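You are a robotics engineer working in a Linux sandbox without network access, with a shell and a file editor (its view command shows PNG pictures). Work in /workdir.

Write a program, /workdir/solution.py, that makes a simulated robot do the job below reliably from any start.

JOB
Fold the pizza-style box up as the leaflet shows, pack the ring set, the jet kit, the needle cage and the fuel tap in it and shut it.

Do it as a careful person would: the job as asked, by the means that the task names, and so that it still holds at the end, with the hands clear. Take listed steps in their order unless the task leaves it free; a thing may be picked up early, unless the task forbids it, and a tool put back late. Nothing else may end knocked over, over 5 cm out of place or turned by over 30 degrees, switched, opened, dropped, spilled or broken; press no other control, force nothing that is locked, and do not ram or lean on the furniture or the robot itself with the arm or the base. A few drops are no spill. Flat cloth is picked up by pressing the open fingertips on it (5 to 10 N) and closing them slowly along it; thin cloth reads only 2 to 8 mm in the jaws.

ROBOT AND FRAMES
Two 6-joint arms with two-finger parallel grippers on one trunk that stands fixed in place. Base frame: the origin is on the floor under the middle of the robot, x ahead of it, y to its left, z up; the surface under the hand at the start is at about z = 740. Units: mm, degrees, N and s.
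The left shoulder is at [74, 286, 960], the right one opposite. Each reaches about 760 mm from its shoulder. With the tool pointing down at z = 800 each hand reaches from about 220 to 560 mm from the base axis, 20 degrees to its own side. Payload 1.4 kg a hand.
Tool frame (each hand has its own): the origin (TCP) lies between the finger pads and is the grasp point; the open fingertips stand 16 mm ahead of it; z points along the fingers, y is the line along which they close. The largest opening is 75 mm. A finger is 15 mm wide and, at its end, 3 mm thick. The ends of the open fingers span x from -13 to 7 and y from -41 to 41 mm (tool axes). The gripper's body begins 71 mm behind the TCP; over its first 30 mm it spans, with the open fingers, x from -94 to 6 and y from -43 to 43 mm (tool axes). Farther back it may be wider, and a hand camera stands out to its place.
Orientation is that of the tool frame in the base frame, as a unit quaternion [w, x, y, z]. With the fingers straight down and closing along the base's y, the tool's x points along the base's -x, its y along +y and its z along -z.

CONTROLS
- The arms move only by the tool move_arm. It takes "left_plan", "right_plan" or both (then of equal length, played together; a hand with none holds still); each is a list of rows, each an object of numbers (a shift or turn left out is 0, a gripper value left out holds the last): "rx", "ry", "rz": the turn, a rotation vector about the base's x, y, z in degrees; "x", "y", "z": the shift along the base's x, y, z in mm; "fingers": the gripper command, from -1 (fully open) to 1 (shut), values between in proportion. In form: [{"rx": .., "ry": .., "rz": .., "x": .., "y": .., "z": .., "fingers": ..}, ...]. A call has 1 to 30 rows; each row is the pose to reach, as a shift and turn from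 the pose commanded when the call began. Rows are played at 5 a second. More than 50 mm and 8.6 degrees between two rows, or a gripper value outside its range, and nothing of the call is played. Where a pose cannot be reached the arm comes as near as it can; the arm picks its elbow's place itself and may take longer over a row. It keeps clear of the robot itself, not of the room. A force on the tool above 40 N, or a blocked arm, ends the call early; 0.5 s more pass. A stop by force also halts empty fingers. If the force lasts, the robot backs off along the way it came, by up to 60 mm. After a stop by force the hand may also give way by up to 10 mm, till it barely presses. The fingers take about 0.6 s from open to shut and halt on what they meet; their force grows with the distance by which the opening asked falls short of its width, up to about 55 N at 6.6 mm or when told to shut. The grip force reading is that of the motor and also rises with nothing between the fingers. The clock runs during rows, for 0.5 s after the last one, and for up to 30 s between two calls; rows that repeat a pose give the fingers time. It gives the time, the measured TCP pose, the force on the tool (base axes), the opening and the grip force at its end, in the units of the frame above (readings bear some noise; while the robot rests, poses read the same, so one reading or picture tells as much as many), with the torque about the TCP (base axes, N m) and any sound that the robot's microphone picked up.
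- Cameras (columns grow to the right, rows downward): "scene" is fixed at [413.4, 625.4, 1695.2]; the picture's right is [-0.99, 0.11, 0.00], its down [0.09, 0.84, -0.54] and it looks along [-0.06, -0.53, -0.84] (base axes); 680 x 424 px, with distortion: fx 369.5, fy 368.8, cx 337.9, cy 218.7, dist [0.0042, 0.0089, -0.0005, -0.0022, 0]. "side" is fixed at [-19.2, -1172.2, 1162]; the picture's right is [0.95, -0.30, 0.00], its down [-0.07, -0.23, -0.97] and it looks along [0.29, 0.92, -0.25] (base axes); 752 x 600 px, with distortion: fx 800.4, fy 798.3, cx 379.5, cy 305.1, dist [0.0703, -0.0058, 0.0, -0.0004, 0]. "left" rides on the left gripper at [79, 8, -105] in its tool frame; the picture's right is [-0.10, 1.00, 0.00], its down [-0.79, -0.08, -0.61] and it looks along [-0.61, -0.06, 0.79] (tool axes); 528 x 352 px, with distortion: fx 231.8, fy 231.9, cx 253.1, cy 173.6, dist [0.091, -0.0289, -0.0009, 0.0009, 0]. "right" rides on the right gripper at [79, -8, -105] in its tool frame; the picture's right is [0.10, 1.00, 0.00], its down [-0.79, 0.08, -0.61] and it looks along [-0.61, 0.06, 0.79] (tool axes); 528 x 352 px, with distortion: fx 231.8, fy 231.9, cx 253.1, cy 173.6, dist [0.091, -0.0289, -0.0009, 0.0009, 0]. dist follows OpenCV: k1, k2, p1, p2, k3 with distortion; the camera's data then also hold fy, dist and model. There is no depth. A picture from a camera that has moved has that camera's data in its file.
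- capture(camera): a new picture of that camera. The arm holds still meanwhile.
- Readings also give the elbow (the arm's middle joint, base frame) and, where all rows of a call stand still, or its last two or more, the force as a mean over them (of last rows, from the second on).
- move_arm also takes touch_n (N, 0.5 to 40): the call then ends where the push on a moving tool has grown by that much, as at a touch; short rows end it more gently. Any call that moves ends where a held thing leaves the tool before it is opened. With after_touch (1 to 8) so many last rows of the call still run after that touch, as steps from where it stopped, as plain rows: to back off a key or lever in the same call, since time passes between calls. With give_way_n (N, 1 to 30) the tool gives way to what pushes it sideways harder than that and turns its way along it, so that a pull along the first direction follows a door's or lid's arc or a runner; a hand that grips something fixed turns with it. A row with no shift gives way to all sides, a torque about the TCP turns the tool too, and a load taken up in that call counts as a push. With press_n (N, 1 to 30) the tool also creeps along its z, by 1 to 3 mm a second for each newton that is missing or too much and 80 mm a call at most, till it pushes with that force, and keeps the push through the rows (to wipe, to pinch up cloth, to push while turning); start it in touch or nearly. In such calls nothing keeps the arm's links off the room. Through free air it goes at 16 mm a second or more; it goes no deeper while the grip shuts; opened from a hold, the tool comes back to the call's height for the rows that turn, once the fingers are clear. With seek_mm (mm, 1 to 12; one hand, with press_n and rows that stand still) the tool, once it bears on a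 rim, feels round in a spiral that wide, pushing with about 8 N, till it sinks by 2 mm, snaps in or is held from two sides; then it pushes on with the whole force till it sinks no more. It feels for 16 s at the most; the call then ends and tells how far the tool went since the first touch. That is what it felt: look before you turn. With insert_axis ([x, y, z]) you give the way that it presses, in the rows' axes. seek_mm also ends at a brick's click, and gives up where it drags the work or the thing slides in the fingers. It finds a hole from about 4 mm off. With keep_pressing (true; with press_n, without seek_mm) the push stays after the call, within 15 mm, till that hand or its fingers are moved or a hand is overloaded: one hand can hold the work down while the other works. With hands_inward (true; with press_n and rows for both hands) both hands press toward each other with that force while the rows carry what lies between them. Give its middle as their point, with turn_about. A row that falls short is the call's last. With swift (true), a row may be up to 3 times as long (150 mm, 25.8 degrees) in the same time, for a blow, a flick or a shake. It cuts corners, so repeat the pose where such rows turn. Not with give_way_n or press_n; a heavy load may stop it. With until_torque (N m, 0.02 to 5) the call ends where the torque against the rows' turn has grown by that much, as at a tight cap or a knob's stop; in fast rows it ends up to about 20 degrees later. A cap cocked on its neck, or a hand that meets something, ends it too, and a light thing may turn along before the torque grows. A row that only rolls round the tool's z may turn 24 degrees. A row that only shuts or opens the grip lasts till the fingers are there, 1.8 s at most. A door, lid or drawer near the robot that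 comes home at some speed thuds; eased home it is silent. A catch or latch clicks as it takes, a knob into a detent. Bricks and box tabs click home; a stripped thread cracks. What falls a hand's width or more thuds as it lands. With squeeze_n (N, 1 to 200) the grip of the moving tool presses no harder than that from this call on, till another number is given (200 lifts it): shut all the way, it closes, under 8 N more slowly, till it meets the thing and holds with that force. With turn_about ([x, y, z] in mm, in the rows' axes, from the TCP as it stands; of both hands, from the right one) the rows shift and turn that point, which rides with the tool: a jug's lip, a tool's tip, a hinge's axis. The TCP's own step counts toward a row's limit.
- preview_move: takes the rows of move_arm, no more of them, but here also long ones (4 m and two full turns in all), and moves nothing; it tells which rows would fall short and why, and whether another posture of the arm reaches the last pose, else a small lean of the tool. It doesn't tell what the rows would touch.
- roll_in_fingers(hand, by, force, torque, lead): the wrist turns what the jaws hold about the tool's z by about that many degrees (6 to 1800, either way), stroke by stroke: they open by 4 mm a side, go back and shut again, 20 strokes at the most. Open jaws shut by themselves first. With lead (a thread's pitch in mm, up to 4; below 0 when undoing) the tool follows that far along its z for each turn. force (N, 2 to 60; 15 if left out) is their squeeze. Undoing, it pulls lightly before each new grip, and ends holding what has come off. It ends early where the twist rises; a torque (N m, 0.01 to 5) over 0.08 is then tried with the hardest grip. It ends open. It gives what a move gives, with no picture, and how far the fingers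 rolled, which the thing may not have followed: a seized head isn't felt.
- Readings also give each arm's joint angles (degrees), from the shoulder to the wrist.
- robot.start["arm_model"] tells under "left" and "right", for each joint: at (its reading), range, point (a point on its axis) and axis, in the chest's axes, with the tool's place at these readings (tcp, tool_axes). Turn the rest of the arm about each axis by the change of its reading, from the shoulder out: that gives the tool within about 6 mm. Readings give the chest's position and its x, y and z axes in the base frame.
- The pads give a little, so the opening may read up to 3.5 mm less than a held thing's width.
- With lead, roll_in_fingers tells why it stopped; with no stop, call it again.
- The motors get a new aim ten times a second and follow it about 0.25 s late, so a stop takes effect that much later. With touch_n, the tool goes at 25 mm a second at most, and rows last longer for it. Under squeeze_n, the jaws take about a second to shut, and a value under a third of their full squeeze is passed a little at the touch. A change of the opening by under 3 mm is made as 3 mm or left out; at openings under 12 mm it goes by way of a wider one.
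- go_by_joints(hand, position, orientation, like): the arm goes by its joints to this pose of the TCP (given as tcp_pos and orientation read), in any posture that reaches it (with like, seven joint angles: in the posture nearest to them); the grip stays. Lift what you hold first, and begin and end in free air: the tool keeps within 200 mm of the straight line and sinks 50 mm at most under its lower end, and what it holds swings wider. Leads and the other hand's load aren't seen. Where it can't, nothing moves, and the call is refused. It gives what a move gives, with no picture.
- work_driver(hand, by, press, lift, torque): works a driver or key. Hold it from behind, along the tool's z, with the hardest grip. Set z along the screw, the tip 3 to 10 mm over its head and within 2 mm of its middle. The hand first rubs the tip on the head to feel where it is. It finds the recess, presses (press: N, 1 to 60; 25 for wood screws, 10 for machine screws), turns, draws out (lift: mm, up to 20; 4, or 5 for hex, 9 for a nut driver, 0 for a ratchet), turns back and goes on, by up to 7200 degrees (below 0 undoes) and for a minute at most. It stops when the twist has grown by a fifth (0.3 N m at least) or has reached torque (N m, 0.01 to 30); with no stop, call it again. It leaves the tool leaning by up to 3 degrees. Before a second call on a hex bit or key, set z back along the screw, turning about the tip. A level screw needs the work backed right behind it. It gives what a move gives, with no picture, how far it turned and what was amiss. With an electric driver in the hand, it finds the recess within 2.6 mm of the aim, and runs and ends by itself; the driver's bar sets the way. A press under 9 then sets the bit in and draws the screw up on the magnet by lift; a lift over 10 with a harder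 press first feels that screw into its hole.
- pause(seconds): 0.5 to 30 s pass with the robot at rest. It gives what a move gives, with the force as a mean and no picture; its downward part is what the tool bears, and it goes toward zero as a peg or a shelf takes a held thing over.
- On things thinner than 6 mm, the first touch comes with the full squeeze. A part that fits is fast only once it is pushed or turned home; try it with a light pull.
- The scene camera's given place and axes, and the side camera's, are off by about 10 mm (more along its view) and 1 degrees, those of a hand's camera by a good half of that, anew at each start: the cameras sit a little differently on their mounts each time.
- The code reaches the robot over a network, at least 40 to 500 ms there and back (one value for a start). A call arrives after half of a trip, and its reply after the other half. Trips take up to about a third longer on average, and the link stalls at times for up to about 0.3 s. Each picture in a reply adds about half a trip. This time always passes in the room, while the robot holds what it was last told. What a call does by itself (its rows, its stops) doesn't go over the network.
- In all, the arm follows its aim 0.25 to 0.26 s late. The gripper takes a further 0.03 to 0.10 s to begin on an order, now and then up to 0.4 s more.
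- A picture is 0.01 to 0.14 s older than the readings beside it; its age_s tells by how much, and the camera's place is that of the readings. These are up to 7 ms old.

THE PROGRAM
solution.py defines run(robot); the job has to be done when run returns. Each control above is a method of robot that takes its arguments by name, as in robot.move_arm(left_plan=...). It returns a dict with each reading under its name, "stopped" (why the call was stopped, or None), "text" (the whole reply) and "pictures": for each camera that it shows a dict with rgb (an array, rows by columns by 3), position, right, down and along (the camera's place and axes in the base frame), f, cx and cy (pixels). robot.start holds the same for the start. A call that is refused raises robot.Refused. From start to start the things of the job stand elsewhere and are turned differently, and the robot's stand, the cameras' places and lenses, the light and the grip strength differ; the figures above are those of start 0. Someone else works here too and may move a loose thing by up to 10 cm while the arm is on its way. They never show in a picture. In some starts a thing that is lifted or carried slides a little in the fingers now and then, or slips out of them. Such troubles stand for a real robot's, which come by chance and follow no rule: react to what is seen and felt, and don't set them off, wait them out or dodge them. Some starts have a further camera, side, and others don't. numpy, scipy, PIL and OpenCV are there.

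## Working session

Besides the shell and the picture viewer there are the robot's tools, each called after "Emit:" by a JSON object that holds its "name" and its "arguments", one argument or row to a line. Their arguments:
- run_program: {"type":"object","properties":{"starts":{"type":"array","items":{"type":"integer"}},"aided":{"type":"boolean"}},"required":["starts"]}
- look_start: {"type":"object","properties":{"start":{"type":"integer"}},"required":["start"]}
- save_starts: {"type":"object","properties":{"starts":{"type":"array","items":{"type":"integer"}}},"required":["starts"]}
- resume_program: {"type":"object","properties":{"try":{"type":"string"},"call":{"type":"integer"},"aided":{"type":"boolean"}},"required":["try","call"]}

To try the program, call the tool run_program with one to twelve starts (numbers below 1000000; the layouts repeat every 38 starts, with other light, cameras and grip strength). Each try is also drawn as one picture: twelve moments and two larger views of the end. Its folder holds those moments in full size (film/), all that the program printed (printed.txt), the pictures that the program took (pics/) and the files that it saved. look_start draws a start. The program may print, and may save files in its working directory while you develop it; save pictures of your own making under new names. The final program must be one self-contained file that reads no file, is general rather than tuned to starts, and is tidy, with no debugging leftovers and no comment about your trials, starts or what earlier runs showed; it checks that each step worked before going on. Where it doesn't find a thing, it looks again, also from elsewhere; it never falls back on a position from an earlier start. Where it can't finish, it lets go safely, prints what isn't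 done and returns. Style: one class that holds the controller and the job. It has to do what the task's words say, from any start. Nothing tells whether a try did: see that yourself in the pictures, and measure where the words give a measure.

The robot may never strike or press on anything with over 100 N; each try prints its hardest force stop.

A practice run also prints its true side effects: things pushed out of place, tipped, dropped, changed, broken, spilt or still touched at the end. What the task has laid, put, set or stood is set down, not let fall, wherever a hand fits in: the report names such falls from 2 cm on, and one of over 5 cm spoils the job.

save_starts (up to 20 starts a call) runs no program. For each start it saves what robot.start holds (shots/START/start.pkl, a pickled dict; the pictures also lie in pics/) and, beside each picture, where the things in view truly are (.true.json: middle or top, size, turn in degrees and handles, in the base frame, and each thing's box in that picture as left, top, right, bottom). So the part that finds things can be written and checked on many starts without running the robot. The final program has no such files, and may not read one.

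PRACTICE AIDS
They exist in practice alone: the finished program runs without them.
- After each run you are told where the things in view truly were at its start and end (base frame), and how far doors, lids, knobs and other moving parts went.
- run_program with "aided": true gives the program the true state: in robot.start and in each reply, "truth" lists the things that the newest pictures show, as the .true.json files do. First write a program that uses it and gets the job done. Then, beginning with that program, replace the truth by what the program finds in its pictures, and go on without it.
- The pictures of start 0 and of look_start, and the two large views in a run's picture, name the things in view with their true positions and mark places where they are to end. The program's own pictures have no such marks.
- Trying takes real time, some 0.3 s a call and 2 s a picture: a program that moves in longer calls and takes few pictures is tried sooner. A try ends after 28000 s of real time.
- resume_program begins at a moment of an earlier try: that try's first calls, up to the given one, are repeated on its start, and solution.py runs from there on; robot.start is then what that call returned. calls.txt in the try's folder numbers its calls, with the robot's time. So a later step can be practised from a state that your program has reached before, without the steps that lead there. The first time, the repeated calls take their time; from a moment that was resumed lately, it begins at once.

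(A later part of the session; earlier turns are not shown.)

Emit:
{"name": "run_program", "arguments": {
  "starts": [0,1,2,3,4,5,8,12,20,30],
  "aided": true
}}

```text
start 0: the program ran to its end; ended at 873 s after 413 calls; force stops 5, the hardest at 40 N; side effects: none; picture: runs/065_start0/film.png
truly, at the start (base frame, mm): pizza-style box middle [382.0, 156.0, 741.0], turned 14.0 degrees; ring set middle [478.0, -282.0, 749.0], turned 56.0 degrees; pizza-style box inside top [382.0, 158.0, 743.0], turned 14.0 degrees; jet kit middle [285.0, -356.0, 750.0], turned 175.0 degrees; needle cage middle [336.0, -114.0, 750.0], turned -149.0 degrees; fuel tap middle [522.0, -169.0, 750.0], turned 100.0 degrees; pizza-style box left front ear middle [303.0, 15.0, 741.0], turned to -0.0 degrees (shut 90.0, open 0.0); pizza-style box left side middle [274.0, 129.0, 741.0], turned to 0.0 degrees (shut 90.0, open 0.0); pizza-style box front wall middle [410.0, 43.0, 741.0], turned to -0.0 degrees (shut 90.0, open 0.0); pizza-style box wall top middle [417.0, 16.0, 741.0], turned to -0.0 degrees (shut 90.0, open 0.0); pizza-style box inner wall middle [424.0, -10.0, 741.0], turned to 0.0 degrees (shut 90.0, open 0.0); pizza-style box left back ear middle [246.0, 241.0, 741.0], turned to 0.0 degrees (shut 90.0, open 0.0); pizza-style box back wall middle [354.0, 269.0, 741.0], turned to -0.0 degrees (shut 90.0, open 0.0); pizza-style box right front ear middle [518.0, 69.0, 741.0], turned to -0.0 degrees (shut 90.0, open 0.0); pizza-style box right side middle [490.0, 183.0, 741.0], turned to 0.0 degrees (shut 90.0, open 0.0); pizza-style box left lid wing middle [228.0, 355.0, 741.0], turned to 0.0 degrees (shut 90.0, open 0.0)
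truly, at the end (base frame, mm): pizza-style box middle [385.0, 15.0, 741.0], turned -10.0 degrees; ring set middle [350.0, -16.0, 752.0], turned 80.0 degrees; pizza-style box inside top [386.0, 16.0, 743.0], turned -10.0 degrees; jet kit middle [356.0, 54.0, 753.0], turned -102.0 degrees; needle cage middle [412.0, -28.0, 753.0], turned -100.0 degrees; fuel tap middle [421.0, 32.0, 753.0], turned 80.0 degrees; pizza-style box left back ear middle [342.0, 112.0, 766.0], turned to 89.4 degrees (shut 90.0, open 0.0); pizza-style box back wall middle [401.0, 106.0, 766.0], turned to 87.3 degrees (shut 90.0, open 0.0); pizza-style box wall top middle [371.0, -73.0, 791.0], turned to 88.9 degrees (shut 90.0, open 0.0); pizza-style box front wall middle [370.0, -76.0, 766.0], turned to 89.4 degrees (shut 90.0, open 0.0); pizza-style box left front ear middle [314.0, -63.0, 766.0], turned to 89.6 degrees (shut 90.0, open 0.0); pizza-style box lid flap middle [372.0, -65.0, 777.0], turned to 88.6 degrees (shut 90.0, open 0.0); pizza-style box inner wall middle [371.0, -69.0, 766.0], turned to 90.2 degrees (shut 90.0, open 0.0); pizza-style box right front ear middle [427.0, -82.0, 766.0], turned to 89.6 degrees (shut 90.0, open 0.0); pizza-style box right back ear middle [458.0, 92.0, 766.0], turned to 89.4 degrees (shut 90.0, open 0.0); pizza-style box left lid wing middle [306.0, 31.0, 775.0], turned to 91.4 degrees (shut 90.0, open 0.0)
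truly, parts that move: pizza-style box left front ear turns from 90 (shut) to 0 (open) degrees: -0 at the start, -5.3 to 143 on the way, 89.6 at the end; pizza-style box left side turns from 90 (shut) to 0 (open) degrees: 0 at the start, 0 to 137.2 on the way, 89.6 at the end; pizza-style box front wall turns from 90 (shut) to 0 (open) degrees: -0 at the start, -0.2 to 93.3 on the way, 89.4 at the end; pizza-style box wall top turns from 90 (shut) to 0 (open) degrees: -0 at the start, -0.6 to 90.2 on the way, 88.9 at the end; pizza-style box inner wall turns from 90 (shut) to 0 (open) degrees: 0 at the start, -0.1 to 124.4 on the way, 90.2 at the end; pizza-style box left back ear turns from 90 (shut) to 0 (open) degrees: 0 at the start, -5.3 to 166.2 on the way, 89.4 at the end; pizza-style box back wall turns from 90 (shut) to 0 (open) degrees: -0 at the start, -1.2 to 90.6 on the way, 87.3 at the end; pizza-style box right front ear turns from 90 (shut) to 0 (open) degrees: -0 at the start, -14.3 to 142.4 on the way, 89.6 at the end

start 1: the program ran to its end; ended at 1029 s after 436 calls; force stops 1, the hardest at 40 N; side effects: none; picture: runs/065_start1/film.png
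truly, at the start (base frame, mm): pizza-style box middle [498.0, 191.0, 741.0], turned 9.0 degrees; ring set middle [649.0, -201.0, 749.0], turned -97.0 degrees; pizza-style box inside top [498.0, 193.0, 743.0], turned 9.0 degrees; jet kit middle [582.0, -59.0, 750.0], turned -147.0 degrees; needle cage middle [517.0, -203.0, 750.0], turned -4.0 degrees; fuel tap middle [492.0, -397.0, 750.0], turned -176.0 degrees; pizza-style box left side middle [388.0, 173.0, 741.0], turned to 0.0 degrees (shut 90.0, open 0.0); pizza-style box left front ear middle [407.0, 57.0, 741.0], turned to -0.0 degrees (shut 90.0, open 0.0); pizza-style box left back ear middle [370.0, 287.0, 741.0], turned to 0.0 degrees (shut 90.0, open 0.0); pizza-style box front wall middle [517.0, 76.0, 741.0], turned to -0.0 degrees (shut 90.0, open 0.0); pizza-style box wall top middle [521.0, 49.0, 741.0], turned to -0.0 degrees (shut 90.0, open 0.0); pizza-style box inner wall middle [526.0, 21.0, 741.0], turned to 0.0 degrees (shut 90.0, open 0.0); pizza-style box back wall middle [480.0, 306.0, 741.0], turned to -0.0 degrees (shut 90.0, open 0.0); pizza-style box left lid wing middle [361.0, 402.0, 741.0], turned to 0.0 degrees (shut 90.0, open 0.0); pizza-style box right side middle [608.0, 209.0, 741.0], turned to 0.0 degrees (shut 90.0, open 0.0); pizza-style box right front ear middle [627.0, 93.0, 741.0], turned to -0.0 degrees (shut 90.0, open 0.0)
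truly, at the end (base frame, mm): pizza-style box middle [389.0, 8.0, 741.0], turned -8.0 degrees; ring set middle [354.0, -25.0, 752.0], turned -8.0 degrees; pizza-style box inside top [389.0, 10.0, 743.0], turned -8.0 degrees; jet kit middle [357.0, 43.0, 753.0], turned -96.0 degrees; needle cage middle [422.0, -33.0, 753.0], turned 82.0 degrees; fuel tap middle [425.0, 24.0, 753.0], turned -98.0 degrees; pizza-style box left back ear middle [343.0, 104.0, 766.0], turned to 89.4 degrees (shut 90.0, open 0.0); pizza-style box wall top middle [377.0, -79.0, 791.0], turned to 86.5 degrees (shut 90.0, open 0.0); pizza-style box front wall middle [376.0, -83.0, 766.0], turned to 89.4 degrees (shut 90.0, open 0.0); pizza-style box left front ear middle [320.0, -71.0, 766.0], turned to 89.6 degrees (shut 90.0, open 0.0); pizza-style box back wall middle [402.0, 100.0, 766.0], turned to 87.2 degrees (shut 90.0, open 0.0); pizza-style box lid flap middle [378.0, -71.0, 778.0], turned to 88.8 degrees (shut 90.0, open 0.0); pizza-style box inner wall middle [377.0, -75.0, 767.0], turned to 92.7 degrees (shut 90.0, open 0.0); pizza-style box right back ear middle [460.0, 88.0, 766.0], turned to 89.4 degrees (shut 90.0, open 0.0); pizza-style box left lid wing middle [308.0, 23.0, 775.0], turned to 87.8 degrees (shut 90.0, open 0.0); pizza-style box left side middle [303.0, 21.0, 766.0], turned to 89.6 degrees (shut 90.0, open 0.0)
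truly, parts that move: pizza-style box left side turns from 90 (shut) to 0 (open) degrees: 0 at the start, 0 to 136.7 on the way, 89.6 at the end; pizza-style box left front ear turns from 90 (shut) to 0 (open) degrees: -0 at the start, -4.2 to 142.6 on the way, 89.6 at the end; pizza-style box left back ear turns from 90 (shut) to 0 (open) degrees: 0 at the start, -4.2 to 167.1 on the way, 89.4 at the end; pizza-style box front wall turns from 90 (shut) to 0 (open) degrees: -0 at the start, -0.2 to 92.2 on the way, 89.4 at the end; pizza-style box wall top turns from 90 (shut) to 0 (open) degrees: -0 at the start, -0.1 to 88.7 on the way, 86.5 at the end; pizza-style box inner wall turns from 90 (shut) to 0 (open) degrees: 0 at the start, -0.3 to 125.1 on the way, 92.7 at the end; pizza-style box back wall turns from 90 (shut) to 0 (open) degrees: -0 at the start, -1.7 to 90.6 on the way, 87.2 at the end; pizza-style box left lid wing turns from 90 (shut) to 0 (open) degrees: 0 at the start, 0 to 160.1 on the way, 87.8 at the end

start 2: the program ran to its end; ended at 895 s after 386 calls; force stops 4, the hardest at 40 N; side effects: none; picture: runs/065_start2/film.png
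truly, at the start (base frame, mm): pizza-style box middle [451.0, 95.0, 741.0], turned -21.0 degrees; ring set middle [455.0, -300.0, 749.0], turned -6.0 degrees; pizza-style box inside top [451.0, 97.0, 743.0], turned -21.0 degrees; jet kit middle [373.0, -216.0, 750.0], turned -78.0 degrees; needle cage middle [653.0, -106.0, 750.0], turned -114.0 degrees; fuel tap middle [577.0, -380.0, 750.0], turned -29.0 degrees; pizza-style box left front ear middle [305.0, 26.0, 741.0], turned to -0.0 degrees (shut 90.0, open 0.0); pizza-style box left side middle [347.0, 135.0, 741.0], turned to 0.0 degrees (shut 90.0, open 0.0); pizza-style box front wall middle [408.0, -13.0, 741.0], turned to -0.0 degrees (shut 90.0, open 0.0); pizza-style box wall top middle [398.0, -39.0, 741.0], turned to -0.0 degrees (shut 90.0, open 0.0); pizza-style box inner wall middle [388.0, -65.0, 741.0], turned to 0.0 degrees (shut 90.0, open 0.0); pizza-style box left back ear middle [389.0, 243.0, 741.0], turned to 0.0 degrees (shut 90.0, open 0.0); pizza-style box right front ear middle [511.0, -55.0, 741.0], turned to -0.0 degrees (shut 90.0, open 0.0); pizza-style box back wall middle [493.0, 203.0, 741.0], turned to -0.0 degrees (shut 90.0, open 0.0); pizza-style box right side middle [554.0, 55.0, 741.0], turned to 0.0 degrees (shut 90.0, open 0.0); pizza-style box left lid wing middle [440.0, 346.0, 741.0], turned to 0.0 degrees (shut 90.0, open 0.0)
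truly, at the end (base frame, mm): pizza-style box middle [393.0, 14.0, 741.0], turned -8.0 degrees; ring set middle [357.0, -17.0, 752.0], turned -9.0 degrees; pizza-style box inside top [393.0, 16.0, 743.0], turned -8.0 degrees; jet kit middle [363.0, 49.0, 753.0], turned -97.0 degrees; needle cage middle [425.0, -25.0, 753.0], turned -99.0 degrees; fuel tap middle [431.0, 36.0, 753.0], turned 82.0 degrees; pizza-style box left back ear middle [346.0, 110.0, 766.0], turned to 89.4 degrees (shut 90.0, open 0.0); pizza-style box back wall middle [406.0, 106.0, 766.0], turned to 87.3 degrees (shut 90.0, open 0.0); pizza-style box wall top middle [381.0, -73.0, 791.0], turned to 89.0 degrees (shut 90.0, open 0.0); pizza-style box front wall middle [381.0, -77.0, 766.0], turned to 89.4 degrees (shut 90.0, open 0.0); pizza-style box left front ear middle [324.0, -66.0, 766.0], turned to 89.6 degrees (shut 90.0, open 0.0); pizza-style box inner wall middle [382.0, -70.0, 766.0], turned to 90.2 degrees (shut 90.0, open 0.0); pizza-style box lid flap middle [383.0, -65.0, 776.0], turned to 88.5 degrees (shut 90.0, open 0.0); pizza-style box right front ear middle [438.0, -81.0, 766.0], turned to 89.6 degrees (shut 90.0, open 0.0); pizza-style box right back ear middle [464.0, 94.0, 766.0], turned to 89.4 degrees (shut 90.0, open 0.0); pizza-style box left lid wing middle [312.0, 29.0, 774.0], turned to 87.9 degrees (shut 90.0, open 0.0)
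truly, parts that move: pizza-style box left front ear turns from 90 (shut) to 0 (open) degrees: -0 at the start, -3.2 to 142.7 on the way, 89.6 at the end; pizza-style box left side turns from 90 (shut) to 0 (open) degrees: 0 at the start, 0 to 136.2 on the way, 89.1 at the end; pizza-style box front wall turns from 90 (shut) to 0 (open) degrees: -0 at the start, -0.2 to 91.3 on the way, 89.4 at the end; pizza-style box wall top turns from 90 (shut) to 0 (open) degrees: -0 at the start, -0.1 to 90.2 on the way, 89 at the end; pizza-style box inner wall turns from 90 (shut) to 0 (open) degrees: 0 at the start, -0.1 to 128.5 on the way, 90.2 at the end; pizza-style box left back ear turns from 90 (shut) to 0 (open) degrees: 0 at the start, -3.2 to 166.1 on the way, 89.4 at the end; pizza-style box right front ear turns from 90 (shut) to 0 (open) degrees: -0 at the start, -2.3 to 141.5 on the way, 89.6 at the end; pizza-style box back wall turns from 90 (shut) to 0 (open) degrees: -0 at the start, -0.8 to 90.5 on the way, 87.3 at the end

start 3: the program ran to its end; ended at 173 s after 79 calls; force stops 2, the hardest at 40 N; side effects: none; picture: runs/065_start3/film.png
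truly, at the start (base frame, mm): pizza-style box middle [387.0, 59.0, 741.0], turned 18.0 degrees; ring set middle [549.0, -201.0, 749.0], turned 53.0 degrees; pizza-style box inside top [386.0, 60.0, 743.0], turned 18.0 degrees; jet kit middle [442.0, -275.0, 750.0], turned -79.0 degrees; needle cage middle [357.0, -241.0, 750.0], turned -58.0 degrees; fuel tap middle [695.0, -167.0, 750.0], turned 169.0 degrees; pizza-style box left side middle [281.0, 24.0, 741.0], turned to 0.0 degrees (shut 90.0, open 0.0); pizza-style box left back ear middle [245.0, 135.0, 741.0], turned to 0.0 degrees (shut 90.0, open 0.0); pizza-style box left front ear middle [317.0, -87.0, 741.0], turned to -0.0 degrees (shut 90.0, open 0.0); pizza-style box back wall middle [351.0, 169.0, 741.0], turned to -0.0 degrees (shut 90.0, open 0.0); pizza-style box front wall middle [423.0, -52.0, 741.0], turned to -0.0 degrees (shut 90.0, open 0.0); pizza-style box inner wall middle [440.0, -104.0, 741.0], turned to -0.0 degrees (shut 90.0, open 0.0); pizza-style box wall top middle [431.0, -78.0, 741.0], turned to -0.0 degrees (shut 90.0, open 0.0); pizza-style box left lid wing middle [219.0, 247.0, 741.0], turned to 0.0 degrees (shut 90.0, open 0.0); pizza-style box right side middle [492.0, 93.0, 741.0], turned to -0.0 degrees (shut 90.0, open 0.0); pizza-style box lid middle [316.0, 275.0, 741.0], turned to -0.0 degrees (shut 90.0, open 0.0)
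truly, at the end (base frame, mm): pizza-style box middle [319.0, -68.0, 741.0], turned 7.0 degrees; ring set middle [441.0, -449.0, 749.0], turned -22.0 degrees; pizza-style box inside top [319.0, -66.0, 743.0], turned 7.0 degrees; jet kit middle [324.0, -446.0, 750.0], turned -29.0 degrees; needle cage middle [380.0, -388.0, 750.0], turned -16.0 degrees; fuel tap middle [695.0, -167.0, 750.0], turned 169.0 degrees; pizza-style box right side middle [425.0, -54.0, 755.0], turned to 34.1 degrees (shut 90.0, open 0.0); pizza-style box right front ear middle [440.0, -171.0, 755.0], turned to 0.3 degrees (shut 90.0, open 0.0); pizza-style box right back ear middle [410.0, 60.0, 755.0], turned to 0.3 degrees (shut 90.0, open 0.0); pizza-style box front wall middle [334.0, -183.0, 742.0], turned to 0.6 degrees (shut 90.0, open 0.0); pizza-style box wall top middle [337.0, -211.0, 742.0], turned to -0.1 degrees (shut 90.0, open 0.0); pizza-style box back wall middle [304.0, 47.0, 741.0], turned to -0.0 degrees (shut 90.0, open 0.0); pizza-style box inner wall middle [341.0, -238.0, 742.0], turned to -0.1 degrees (shut 90.0, open 0.0); pizza-style box left side middle [226.0, -80.0, 765.0], turned to 73.2 degrees (shut 90.0, open 0.0); pizza-style box left front ear middle [241.0, -196.0, 765.0], turned to -0.7 degrees (shut 90.0, open 0.0); pizza-style box lid flap middle [277.0, 263.0, 742.0], turned to 0.0 degrees (shut 90.0, open 0.0)
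truly, parts that move: pizza-style box left side turns from 90 (shut) to 0 (open) degrees: 0 at the start, 0 to 135.2 on the way, 73.2 at the end; pizza-style box left back ear turns from 90 (shut) to 0 (open) degrees: 0 at the start, -1.2 to 0.1 on the way, -0.7 at the end; pizza-style box left front ear turns from 90 (shut) to 0 (open) degrees: -0 at the start, -1.2 to -0 on the way, -0.7 at the end; pizza-style box back wall turns from 90 (shut) to 0 (open) degrees: -0 at the start, -0 to 0.4 on the way, -0 at the end; pizza-style box front wall turns from 90 (shut) to 0 (open) degrees: -0 at the start, -0 to 1.1 on the way, 0.6 at the end; pizza-style box inner wall turns from 90 (shut) to 0 (open) degrees: -0 at the start, -0.1 to -0 on the way, -0.1 at the end; pizza-style box wall top turns from 90 (shut) to 0 (open) degrees: -0 at the start, -0.1 to -0 on the way, -0.1 at the end; pizza-style box left lid wing turns from 90 (shut) to 0 (open) degrees: 0 at the start, 0 to 0 on the way, -0 at the end

start 4: the program ran to its end; ended at 1027 s after 423 calls; force stops 1, the hardest at 40 N; side effects: none; picture: runs/065_start4/film.png
truly, at the start (base frame, mm): pizza-style box middle [392.0, 143.0, 741.0], turned 14.0 degrees; ring set middle [315.0, -281.0, 749.0], turned 124.0 degrees; pizza-style box inside top [392.0, 144.0, 743.0], turned 14.0 degrees; jet kit middle [278.0, -382.0, 750.0], turned 86.0 degrees; needle cage middle [257.0, -86.0, 750.0], turned 60.0 degrees; fuel tap middle [525.0, -219.0, 750.0], turned -157.0 degrees; pizza-style box left front ear middle [312.0, 2.0, 741.0], turned to -0.0 degrees (shut 90.0, open 0.0); pizza-style box left side middle [284.0, 116.0, 741.0], turned to 0.0 degrees (shut 90.0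, open 0.0); pizza-style box front wall middle [420.0, 30.0, 741.0], turned to -0.0 degrees (shut 90.0, open 0.0); pizza-style box wall top middle [426.0, 3.0, 741.0], turned to -0.0 degrees (shut 90.0, open 0.0); pizza-style box left back ear middle [257.0, 229.0, 741.0], turned to 0.0 degrees (shut 90.0, open 0.0); pizza-style box inner wall middle [433.0, -24.0, 741.0], turned to 0.0 degrees (shut 90.0, open 0.0); pizza-style box back wall middle [365.0, 256.0, 741.0], turned to -0.0 degrees (shut 90.0, open 0.0); pizza-style box right front ear middle [528.0, 55.0, 741.0], turned to -0.0 degrees (shut 90.0, open 0.0); pizza-style box right side middle [500.0, 169.0, 741.0], turned to 0.0 degrees (shut 90.0, open 0.0); pizza-style box left lid wing middle [239.0, 343.0, 741.0], turned to 0.0 degrees (shut 90.0, open 0.0)
truly, at the end (base frame, mm): pizza-style box middle [371.0, 16.0, 741.0], turned -7.0 degrees; ring set middle [338.0, -21.0, 752.0], turned 83.0 degrees; pizza-style box inside top [371.0, 18.0, 743.0], turned -7.0 degrees; jet kit middle [340.0, 55.0, 753.0], turned 83.0 degrees; needle cage middle [403.0, -30.0, 753.0], turned 81.0 degrees; fuel tap middle [410.0, 45.0, 753.0], turned -98.0 degrees; pizza-style box left back ear middle [324.0, 112.0, 766.0], turned to 89.4 degrees (shut 90.0, open 0.0); pizza-style box back wall middle [383.0, 108.0, 766.0], turned to 87.3 degrees (shut 90.0, open 0.0); pizza-style box wall top middle [360.0, -72.0, 791.0], turned to 89.0 degrees (shut 90.0, open 0.0); pizza-style box front wall middle [359.0, -75.0, 766.0], turned to 89.4 degrees (shut 90.0, open 0.0); pizza-style box left front ear middle [303.0, -64.0, 766.0], turned to 89.6 degrees (shut 90.0, open 0.0); pizza-style box lid flap middle [361.0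, -63.0, 776.0], turned to 88.5 degrees (shut 90.0, open 0.0); pizza-style box inner wall middle [360.0, -68.0, 766.0], turned to 90.1 degrees (shut 90.0, open 0.0); pizza-style box right front ear middle [417.0, -79.0, 766.0], turned to 89.6 degrees (shut 90.0, open 0.0); pizza-style box right back ear middle [441.0, 96.0, 766.0], turned to 89.4 degrees (shut 90.0, open 0.0); pizza-style box left lid wing middle [290.0, 30.0, 774.0], turned to 89.1 degrees (shut 90.0, open 0.0)
truly, parts that move: pizza-style box left front ear turns from 90 (shut) to 0 (open) degrees: -0 at the start, -1.7 to 142.2 on the way, 89.6 at the end; pizza-style box left side turns from 90 (shut) to 0 (open) degrees: 0 at the start, 0 to 134.7 on the way, 89.6 at the end; pizza-style box front wall turns from 90 (shut) to 0 (open) degrees: -0 at the start, -0.2 to 90.7 on the way, 89.4 at the end; pizza-style box wall top turns from 90 (shut) to 0 (open) degrees: -0 at the start, -0.5 to 90 on the way, 89 at the end; pizza-style box left back ear turns from 90 (shut) to 0 (open) degrees: 0 at the start, -1.7 to 166 on the way, 89.4 at the end; pizza-style box inner wall turns from 90 (shut) to 0 (open) degrees: 0 at the start, -0.1 to 124.5 on the way, 90.1 at the end; pizza-style box back wall turns from 90 (shut) to 0 (open) degrees: -0 at the start, -0.6 to 90.6 on the way, 87.3 at the end; pizza-style box right front ear turns from 90 (shut) to 0 (open) degrees: -0 at the start, -4.7 to 142.2 on the way, 89.6 at the end

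start 5: the program ran to its end; ended at 902 s after 421 calls; force stops 3, the hardest at 40 N; side effects: none; picture: runs/065_start5/film.png
truly, at the start (base frame, mm): pizza-style box middle [305.0, 200.0, 741.0], turned -12.0 degrees; ring set middle [261.0, -111.0, 749.0], turned 111.0 degrees; pizza-style box inside top [305.0, 202.0, 743.0], turned -12.0 degrees; jet kit middle [442.0, -54.0, 750.0], turned 36.0 degrees; needle cage middle [375.0, -289.0, 750.0], turned 151.0 degrees; fuel tap middle [399.0, -158.0, 750.0], turned -6.0 degrees; pizza-style box front wall middle [281.0, 86.0, 741.0], turned to -0.0 degrees (shut 90.0, open 0.0); pizza-style box wall top middle [275.0, 59.0, 741.0], turned to -0.0 degrees (shut 90.0, open 0.0); pizza-style box right front ear middle [389.0, 62.0, 741.0], turned to -0.0 degrees (shut 90.0, open 0.0); pizza-style box inner wall middle [270.0, 32.0, 741.0], turned to 0.0 degrees (shut 90.0, open 0.0); pizza-style box right side middle [413.0, 177.0, 741.0], turned to 0.0 degrees (shut 90.0, open 0.0); pizza-style box left front ear middle [172.0, 108.0, 741.0], turned to -0.0 degrees (shut 90.0, open 0.0); pizza-style box left side middle [196.0, 223.0, 741.0], turned to 0.0 degrees (shut 90.0, open 0.0); pizza-style box back wall middle [328.0, 314.0, 741.0], turned to -0.0 degrees (shut 90.0, open 0.0); pizza-style box right back ear middle [437.0, 291.0, 741.0], turned to 0.0 degrees (shut 90.0, open 0.0); pizza-style box left back ear middle [220.0, 336.0, 741.0], turned to 0.0 degrees (shut 90.0, open 0.0)
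truly, at the end (base frame, mm): pizza-style box middle [376.0, 15.0, 741.0], turned -7.0 degrees; ring set middle [342.0, -16.0, 752.0], turned 83.0 degrees; jet kit middle [346.0, 55.0, 753.0], turned 81.0 degrees; needle cage middle [408.0, -31.0, 753.0], turned -101.0 degrees; fuel tap middle [416.0, 41.0, 753.0], turned 83.0 degrees; pizza-style box left back ear middle [329.0, 110.0, 766.0], turned to 89.4 degrees (shut 90.0, open 0.0); pizza-style box back wall middle [388.0, 107.0, 766.0], turned to 87.3 degrees (shut 90.0, open 0.0); pizza-style box wall top middle [365.0, -73.0, 791.0], turned to 89.8 degrees (shut 90.0, open 0.0); pizza-style box front wall middle [365.0, -76.0, 766.0], turned to 89.4 degrees (shut 90.0, open 0.0); pizza-style box left front ear middle [308.0, -65.0, 766.0], turned to 89.6 degrees (shut 90.0, open 0.0); pizza-style box lid flap middle [366.0, -65.0, 777.0], turned to 88.5 degrees (shut 90.0, open 0.0); pizza-style box inner wall middle [366.0, -69.0, 766.0], turned to 89.3 degrees (shut 90.0, open 0.0); pizza-style box right back ear middle [446.0, 95.0, 766.0], turned to 89.4 degrees (shut 90.0, open 0.0); pizza-style box left lid wing middle [295.0, 29.0, 775.0], turned to 87.8 degrees (shut 90.0, open 0.0); pizza-style box lid middle [377.0, 22.0, 794.0], turned to 90.7 degrees (shut 90.0, open 0.0); pizza-style box left side middle [290.0, 26.0, 766.0], turned to 89.6 degrees (shut 90.0, open 0.0)
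truly, parts that move: pizza-style box front wall turns from 90 (shut) to 0 (open) degrees: -0 at the start, -0.2 to 90.7 on the way, 89.4 at the end; pizza-style box wall top turns from 90 (shut) to 0 (open) degrees: -0 at the start, -0.1 to 90.5 on the way, 89.8 at the end; pizza-style box right front ear turns from 90 (shut) to 0 (open) degrees: -0 at the start, -11.5 to 142.3 on the way, 89.6 at the end; pizza-style box inner wall turns from 90 (shut) to 0 (open) degrees: 0 at the start, -0.1 to 123.3 on the way, 89.3 at the end; pizza-style box right side turns from 90 (shut) to 0 (open) degrees: 0 at the start, 0 to 140.3 on the way, 89.6 at the end; pizza-style box left front ear turns from 90 (shut) to 0 (open) degrees: -0 at the start, -5.1 to 143.3 on the way, 89.6 at the end; pizza-style box left side turns from 90 (shut) to 0 (open) degrees: 0 at the start, 0 to 137.1 on the way, 89.6 at the end; pizza-style box back wall turns from 90 (shut) to 0 (open) degrees: -0 at the start, -1.2 to 90.6 on the way, 87.3 at the end

start 8: the program ran to its end; ended at 974 s after 443 calls; force stops 4, the hardest at 40 N; side effects: none; picture: runs/065_start8/film.png
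truly, at the start (base frame, mm): pizza-style box middle [395.0, 116.0, 741.0], turned -2.0 degrees; ring set middle [276.0, -140.0, 749.0], turned -170.0 degrees; pizza-style box inside top [395.0, 117.0, 743.0], turned -2.0 degrees; jet kit middle [330.0, -260.0, 750.0], turned 124.0 degrees; needle cage middle [209.0, -1.0, 750.0], turned 137.0 degrees; fuel tap middle [428.0, -189.0, 750.0], turned -165.0 degrees; pizza-style box inner wall middle [389.0, -56.0, 741.0], turned to 0.0 degrees (shut 90.0, open 0.0); pizza-style box left side middle [284.0, 120.0, 741.0], turned to 0.0 degrees (shut 90.0, open 0.0); pizza-style box left front ear middle [280.0, 2.0, 741.0], turned to -0.0 degrees (shut 90.0, open 0.0); pizza-style box wall top middle [390.0, -28.0, 741.0], turned to -0.0 degrees (shut 90.0, open 0.0); pizza-style box front wall middle [391.0, -1.0, 741.0], turned to -0.0 degrees (shut 90.0, open 0.0); pizza-style box left back ear middle [288.0, 235.0, 741.0], turned to 0.0 degrees (shut 90.0, open 0.0); pizza-style box right front ear middle [502.0, -6.0, 741.0], turned to -0.0 degrees (shut 90.0, open 0.0); pizza-style box back wall middle [399.0, 232.0, 741.0], turned to -0.0 degrees (shut 90.0, open 0.0); pizza-style box right side middle [506.0, 112.0, 741.0], turned to 0.0 degrees (shut 90.0, open 0.0); pizza-style box left lid wing middle [302.0, 350.0, 741.0], turned to 0.0 degrees (shut 90.0, open 0.0)
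truly, at the end (base frame, mm): pizza-style box middle [370.0, -109.0, 741.0], turned -7.0 degrees; ring set middle [337.0, -139.0, 752.0], turned 83.0 degrees; pizza-style box inside top [370.0, -108.0, 743.0], turned -7.0 degrees; jet kit middle [337.0, -78.0, 753.0], turned -99.0 degrees; needle cage middle [404.0, -152.0, 753.0], turned -98.0 degrees; fuel tap middle [406.0, -84.0, 753.0], turned -98.0 degrees; pizza-style box wall top middle [359.0, -197.0, 791.0], turned to 87.4 degrees (shut 90.0, open 0.0); pizza-style box front wall middle [359.0, -201.0, 766.0], turned to 89.4 degrees (shut 90.0, open 0.0); pizza-style box left front ear middle [302.0, -190.0, 766.0], turned to 89.6 degrees (shut 90.0, open 0.0); pizza-style box inner wall middle [360.0, -194.0, 767.0], turned to 91.8 degrees (shut 90.0, open 0.0); pizza-style box right front ear middle [417.0, -204.0, 766.0], turned to 89.6 degrees (shut 90.0, open 0.0); pizza-style box lid flap middle [397.0, 109.0, 922.0], turned to 73.9 degrees (shut 90.0, open 0.0); pizza-style box left side middle [284.0, -99.0, 766.0], turned to 89.1 degrees (shut 90.0, open 0.0); pizza-style box left lid wing middle [309.0, 69.0, 849.0], turned to 89.4 degrees (shut 90.0, open 0.0); pizza-style box lid middle [393.0, 73.0, 835.0], turned to 29.0 degrees (shut 90.0, open 0.0); pizza-style box right side middle [456.0, -120.0, 766.0], turned to 89.1 degrees (shut 90.0, open 0.0)
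truly, parts that move: pizza-style box inner wall turns from 90 (shut) to 0 (open) degrees: 0 at the start, -0.1 to 123.6 on the way, 91.8 at the end; pizza-style box left side turns from 90 (shut) to 0 (open) degrees: 0 at the start, 0 to 137.7 on the way, 89.1 at the end; pizza-style box left front ear turns from 90 (shut) to 0 (open) degrees: -0 at the start, -6 to 142.5 on the way, 89.6 at the end; pizza-style box wall top turns from 90 (shut) to 0 (open) degrees: -0 at the start, -0.1 to 90 on the way, 87.4 at the end; pizza-style box front wall turns from 90 (shut) to 0 (open) degrees: -0 at the start, -0.2 to 91.7 on the way, 89.4 at the end; pizza-style box left back ear turns from 90 (shut) to 0 (open) degrees: 0 at the start, -6 to 166.8 on the way, 91.2 at the end; pizza-style box right front ear turns from 90 (shut) to 0 (open) degrees: -0 at the start, -6.1 to 142.6 on the way, 89.6 at the end; pizza-style box back wall turns from 90 (shut) to 0 (open) degrees: -0 at the start, -0.6 to 64 on the way, 26.7 at the end

start 12: the program ran to its end; ended at 206 s after 99 calls; force stops 0; side effects: none; picture: runs/065_start12/film.png
truly, at the start (base frame, mm): pizza-style box middle [408.0, 90.0, 741.0], turned -20.0 degrees; ring set middle [275.0, -259.0, 749.0], turned -60.0 degrees; pizza-style box inside top [409.0, 91.0, 743.0], turned -20.0 degrees; jet kit middle [475.0, -277.0, 750.0], turned 69.0 degrees; needle cage middle [561.0, -107.0, 750.0], turned -135.0 degrees; fuel tap middle [369.0, -255.0, 750.0], turned -61.0 degrees; pizza-style box left front ear middle [264.0, 18.0, 741.0], turned to -0.0 degrees (shut 90.0, open 0.0); pizza-style box left side middle [304.0, 128.0, 741.0], turned to 0.0 degrees (shut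 90.0, open 0.0); pizza-style box inner wall middle [349.0, -71.0, 741.0], turned to 0.0 degrees (shut 90.0, open 0.0); pizza-style box front wall middle [368.0, -20.0, 741.0], turned to -0.0 degrees (shut 90.0, open 0.0); pizza-style box wall top middle [359.0, -46.0, 741.0], turned to -0.0 degrees (shut 90.0, open 0.0); pizza-style box right front ear middle [472.0, -59.0, 741.0], turned to -0.0 degrees (shut 90.0, open 0.0); pizza-style box left back ear middle [344.0, 236.0, 741.0], turned to 0.0 degrees (shut 90.0, open 0.0); pizza-style box back wall middle [448.0, 199.0, 741.0], turned to -0.0 degrees (shut 90.0, open 0.0); pizza-style box right side middle [513.0, 51.0, 741.0], turned to 0.0 degrees (shut 90.0, open 0.0); pizza-style box right back ear middle [552.0, 160.0, 741.0], turned to 0.0 degrees (shut 90.0, open 0.0)
truly, at the end (base frame, mm): pizza-style box middle [409.0, 89.0, 741.0], turned -20.0 degrees; ring set middle [343.0, -381.0, 749.0], turned -17.0 degrees; pizza-style box inside top [410.0, 91.0, 743.0], turned -20.0 degrees; jet kit middle [317.0, -456.0, 750.0], turned -31.0 degrees; needle cage middle [436.0, -384.0, 750.0], turned 168.0 degrees; fuel tap middle [404.0, -455.0, 750.0], turned -24.0 degrees; pizza-style box right side middle [513.0, 51.0, 741.0], turned to -0.0 degrees (shut 90.0, open 0.0); pizza-style box front wall middle [369.0, -20.0, 742.0], turned to 0.7 degrees (shut 90.0, open 0.0); pizza-style box right front ear middle [473.0, -59.0, 741.0], turned to -0.0 degrees (shut 90.0, open 0.0); pizza-style box wall top middle [360.0, -46.0, 742.0], turned to -0.0 degrees (shut 90.0, open 0.0); pizza-style box inner wall middle [350.0, -72.0, 743.0], turned to -0.0 degrees (shut 90.0, open 0.0); pizza-style box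 left side middle [306.0, 127.0, 751.0], turned to 21.8 degrees (shut 90.0, open 0.0); pizza-style box back wall middle [449.0, 199.0, 741.0], turned to 0.0 degrees (shut 90.0, open 0.0); pizza-style box right back ear middle [553.0, 160.0, 742.0], turned to 0.2 degrees (shut 90.0, open 0.0); pizza-style box left front ear middle [266.0, 16.0, 751.0], turned to 0.0 degrees (shut 90.0, open 0.0); pizza-style box left lid wing middle [393.0, 341.0, 742.0], turned to 0.0 degrees (shut 90.0, open 0.0)
truly, parts that move: pizza-style box left front ear turns from 90 (shut) to 0 (open) degrees: -0 at the start, -0 to -0 on the way, 0 at the end; pizza-style box left side turns from 90 (shut) to 0 (open) degrees: 0 at the start, 0 to 52.6 on the way, 21.8 at the end; pizza-style box inner wall turns from 90 (shut) to 0 (open) degrees: 0 at the start, 0 to 0 on the way, -0 at the end; pizza-style box front wall turns from 90 (shut) to 0 (open) degrees: -0 at the start, -0 to 0.7 on the way, 0.7 at the end; pizza-style box wall top turns from 90 (shut) to 0 (open) degrees: -0 at the start, -0 to -0 on the way, -0 at the end; pizza-style box right front ear turns from 90 (shut) to 0 (open) degrees: -0 at the start, -0 to -0 on the way, -0 at the end; pizza-style box left back ear turns from 90 (shut) to 0 (open) degrees: 0 at the start, 0 to 0 on the way, 0 at the end; pizza-style box back wall turns from 90 (shut) to 0 (open) degrees: -0 at the start, -0 to 0.1 on the way, 0 at the end

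start 20: the program ran to its end; ended at 90 s after 55 calls; force stops 0; side effects: none; picture: runs/065_start20/film.png
truly, at the start (base frame, mm): pizza-style box middle [479.0, 153.0, 741.0], turned 15.0 degrees; ring set middle [410.0, -213.0, 749.0], turned 93.0 degrees; pizza-style box inside top [479.0, 155.0, 743.0], turned 15.0 degrees; jet kit middle [610.0, -311.0, 750.0], turned 98.0 degrees; needle cage middle [376.0, -103.0, 750.0], turned 160.0 degrees; fuel tap middle [618.0, -175.0, 750.0], turned -34.0 degrees; pizza-style box left side middle [372.0, 124.0, 741.0], turned to 0.0 degrees (shut 90.0, open 0.0); pizza-style box left front ear middle [403.0, 10.0, 741.0], turned to -0.0 degrees (shut 90.0, open 0.0); pizza-style box left back ear middle [342.0, 235.0, 741.0], turned to 0.0 degrees (shut 90.0, open 0.0); pizza-style box front wall middle [510.0, 41.0, 741.0], turned to -0.0 degrees (shut 90.0, open 0.0); pizza-style box wall top middle [517.0, 14.0, 741.0], turned to -0.0 degrees (shut 90.0, open 0.0); pizza-style box inner wall middle [524.0, -13.0, 741.0], turned to 0.0 degrees (shut 90.0, open 0.0); pizza-style box back wall middle [449.0, 265.0, 741.0], turned to -0.0 degrees (shut 90.0, open 0.0); pizza-style box left lid wing middle [321.0, 349.0, 741.0], turned to 0.0 degrees (shut 90.0, open 0.0); pizza-style box right side middle [587.0, 182.0, 741.0], turned to 0.0 degrees (shut 90.0, open 0.0); pizza-style box right front ear middle [617.0, 69.0, 741.0], turned to -0.0 degrees (shut 90.0, open 0.0)
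truly, at the end (base frame, mm): pizza-style box middle [479.0, 153.0, 741.0], turned 15.0 degrees; ring set middle [322.0, -452.0, 749.0], turned 61.0 degrees; pizza-style box inside top [479.0, 155.0, 743.0], turned 15.0 degrees; jet kit middle [610.0, -311.0, 750.0], turned 98.0 degrees; needle cage middle [376.0, -103.0, 750.0], turned 160.0 degrees; fuel tap middle [618.0, -175.0, 750.0], turned -34.0 degrees; pizza-style box inner wall middle [524.0, -13.0, 741.0], turned to 0.0 degrees (shut 90.0, open 0.0); pizza-style box left lid wing middle [321.0, 349.0, 741.0], turned to 0.0 degrees (shut 90.0, open 0.0); pizza-style box wall top middle [517.0, 14.0, 741.0], turned to -0.0 degrees (shut 90.0, open 0.0); pizza-style box left back ear middle [342.0, 235.0, 741.0], turned to 0.0 degrees (shut 90.0, open 0.0); pizza-style box lid middle [419.0, 372.0, 741.0], turned to 0.0 degrees (shut 90.0, open 0.0); pizza-style box back wall middle [449.0, 265.0, 741.0], turned to -0.0 degrees (shut 90.0, open 0.0); pizza-style box left front ear middle [403.0, 10.0, 741.0], turned to -0.0 degrees (shut 90.0, open 0.0); pizza-style box front wall middle [510.0, 41.0, 741.0], turned to -0.0 degrees (shut 90.0, open 0.0); pizza-style box lid flap middle [391.0, 475.0, 741.0], turned to 0.0 degrees (shut 90.0, open 0.0); pizza-style box right lid wing middle [516.0, 402.0, 741.0], turned to 0.0 degrees (shut 90.0, open 0.0)
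truly, parts that move: pizza-style box left side turns from 90 (shut) to 0 (open) degrees: 0 at the start, 0 to 0 on the way, 0 at the end; pizza-style box left front ear turns from 90 (shut) to 0 (open) degrees: -0 at the start, -0 to -0 on the way, -0 at the end; pizza-style box left back ear turns from 90 (shut) to 0 (open) degrees: 0 at the start, 0 to 0 on the way, 0 at the end; pizza-style box front wall turns from 90 (shut) to 0 (open) degrees: -0 at the start, -0 to -0 on the way, -0 at the end; pizza-style box wall top turns from 90 (shut) to 0 (open) degrees: -0 at the start, -0 to -0 on the way, -0 at the end; pizza-style box inner wall turns from 90 (shut) to 0 (open) degrees: 0 at the start, 0 to 0 on the way, 0 at the end; pizza-style box back wall turns from 90 (shut) to 0 (open) degrees: -0 at the start, -0 to -0 on the way, -0 at the end; pizza-style box left lid wing turns from 90 (shut) to 0 (open) degrees: 0 at the start, 0 to 0 on the way, 0 at the end

start 30: the program ran to its end; ended at 82 s after 45 calls; force stops 0; side effects: none; picture: runs/065_start30/film.png
truly, at the start (base frame, mm): pizza-style box middle [430.0, 302.0, 741.0], turned -38.0 degrees; ring set middle [414.0, -66.0, 749.0], turned 65.0 degrees; pizza-style box inside top [432.0, 303.0, 743.0], turned -38.0 degrees; jet kit middle [441.0, -193.0, 750.0], turned -136.0 degrees; needle cage middle [506.0, -18.0, 750.0], turned 1.0 degrees; fuel tap middle [252.0, -172.0, 750.0], turned -22.0 degrees; pizza-style box wall top middle [343.0, 188.0, 741.0], turned to -0.0 degrees (shut 90.0, open 0.0); pizza-style box front wall middle [360.0, 210.0, 741.0], turned to -0.0 degrees (shut 90.0, open 0.0); pizza-style box inner wall middle [326.0, 166.0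, 741.0], turned to 0.0 degrees (shut 90.0, open 0.0); pizza-style box right front ear middle [447.0, 141.0, 741.0], turned to -0.0 degrees (shut 90.0, open 0.0); pizza-style box left front ear middle [271.0, 276.0, 741.0], turned to -0.0 degrees (shut 90.0, open 0.0); pizza-style box right side middle [519.0, 234.0, 741.0], turned to 0.0 degrees (shut 90.0, open 0.0); pizza-style box left side middle [342.0, 370.0, 741.0], turned to 0.0 degrees (shut 90.0, open 0.0); pizza-style box back wall middle [501.0, 394.0, 741.0], turned to -0.0 degrees (shut 90.0, open 0.0); pizza-style box right back ear middle [589.0, 326.0, 741.0], turned to 0.0 degrees (shut 90.0, open 0.0); pizza-style box left back ear middle [413.0, 461.0, 741.0], turned to 0.0 degrees (shut 90.0, open 0.0)
truly, at the end (base frame, mm): pizza-style box middle [430.0, 302.0, 741.0], turned -38.0 degrees; ring set middle [414.0, -66.0, 749.0], turned 65.0 degrees; pizza-style box inside top [432.0, 303.0, 743.0], turned -38.0 degrees; jet kit middle [561.0, -316.0, 750.0], turned 178.0 degrees; needle cage middle [506.0, -18.0, 750.0], turned 1.0 degrees; fuel tap middle [231.0, -135.0, 750.0], turned -17.0 degrees; pizza-style box right front ear middle [447.0, 141.0, 741.0], turned to -0.0 degrees (shut 90.0, open 0.0); pizza-style box wall top middle [343.0, 188.0, 741.0], turned to -0.0 degrees (shut 90.0, open 0.0); pizza-style box inner wall middle [326.0, 166.0, 741.0], turned to 0.0 degrees (shut 90.0, open 0.0); pizza-style box front wall middle [360.0, 210.0, 741.0], turned to -0.0 degrees (shut 90.0, open 0.0); pizza-style box right side middle [519.0, 234.0, 741.0], turned to 0.0 degrees (shut 90.0, open 0.0); pizza-style box left front ear middle [271.0, 276.0, 741.0], turned to -0.0 degrees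 (shut 90.0, open 0.0); pizza-style box left side middle [342.0, 370.0, 741.0], turned to 0.0 degrees (shut 90.0, open 0.0); pizza-style box right back ear middle [589.0, 326.0, 741.0], turned to 0.0 degrees (shut 90.0, open 0.0); pizza-style box back wall middle [501.0, 394.0, 741.0], turned to -0.0 degrees (shut 90.0, open 0.0); leaflet middle [763.0, 197.0, 873.0], turned -89.0 degrees
truly, parts that move: pizza-style box wall top turns from 90 (shut) to 0 (open) degrees: -0 at the start, -0 to -0 on the way, -0 at the end; pizza-style box front wall turns from 90 (shut) to 0 (open) degrees: -0 at the start, -0 to -0 on the way, -0 at the end; pizza-style box inner wall turns from 90 (shut) to 0 (open) degrees: 0 at the start, 0 to 0 on the way, 0 at the end; pizza-style box right front ear turns from 90 (shut) to 0 (open) degrees: -0 at the start, -0 to -0 on the way, -0 at the end; pizza-style box left front ear turns from 90 (shut) to 0 (open) degrees: -0 at the start, -0 to -0 on the way, -0 at the end; pizza-style box right side turns from 90 (shut) to 0 (open) degrees: 0 at the start, 0 to 0 on the way, 0 at the end; pizza-style box left side turns from 90 (shut) to 0 (open) degrees: 0 at the start, 0 to 0 on the way, 0 at the end; pizza-style box back wall turns from 90 (shut) to 0 (open) degrees: -0 at the start, -0 to -0 on the way, -0 at the end
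```

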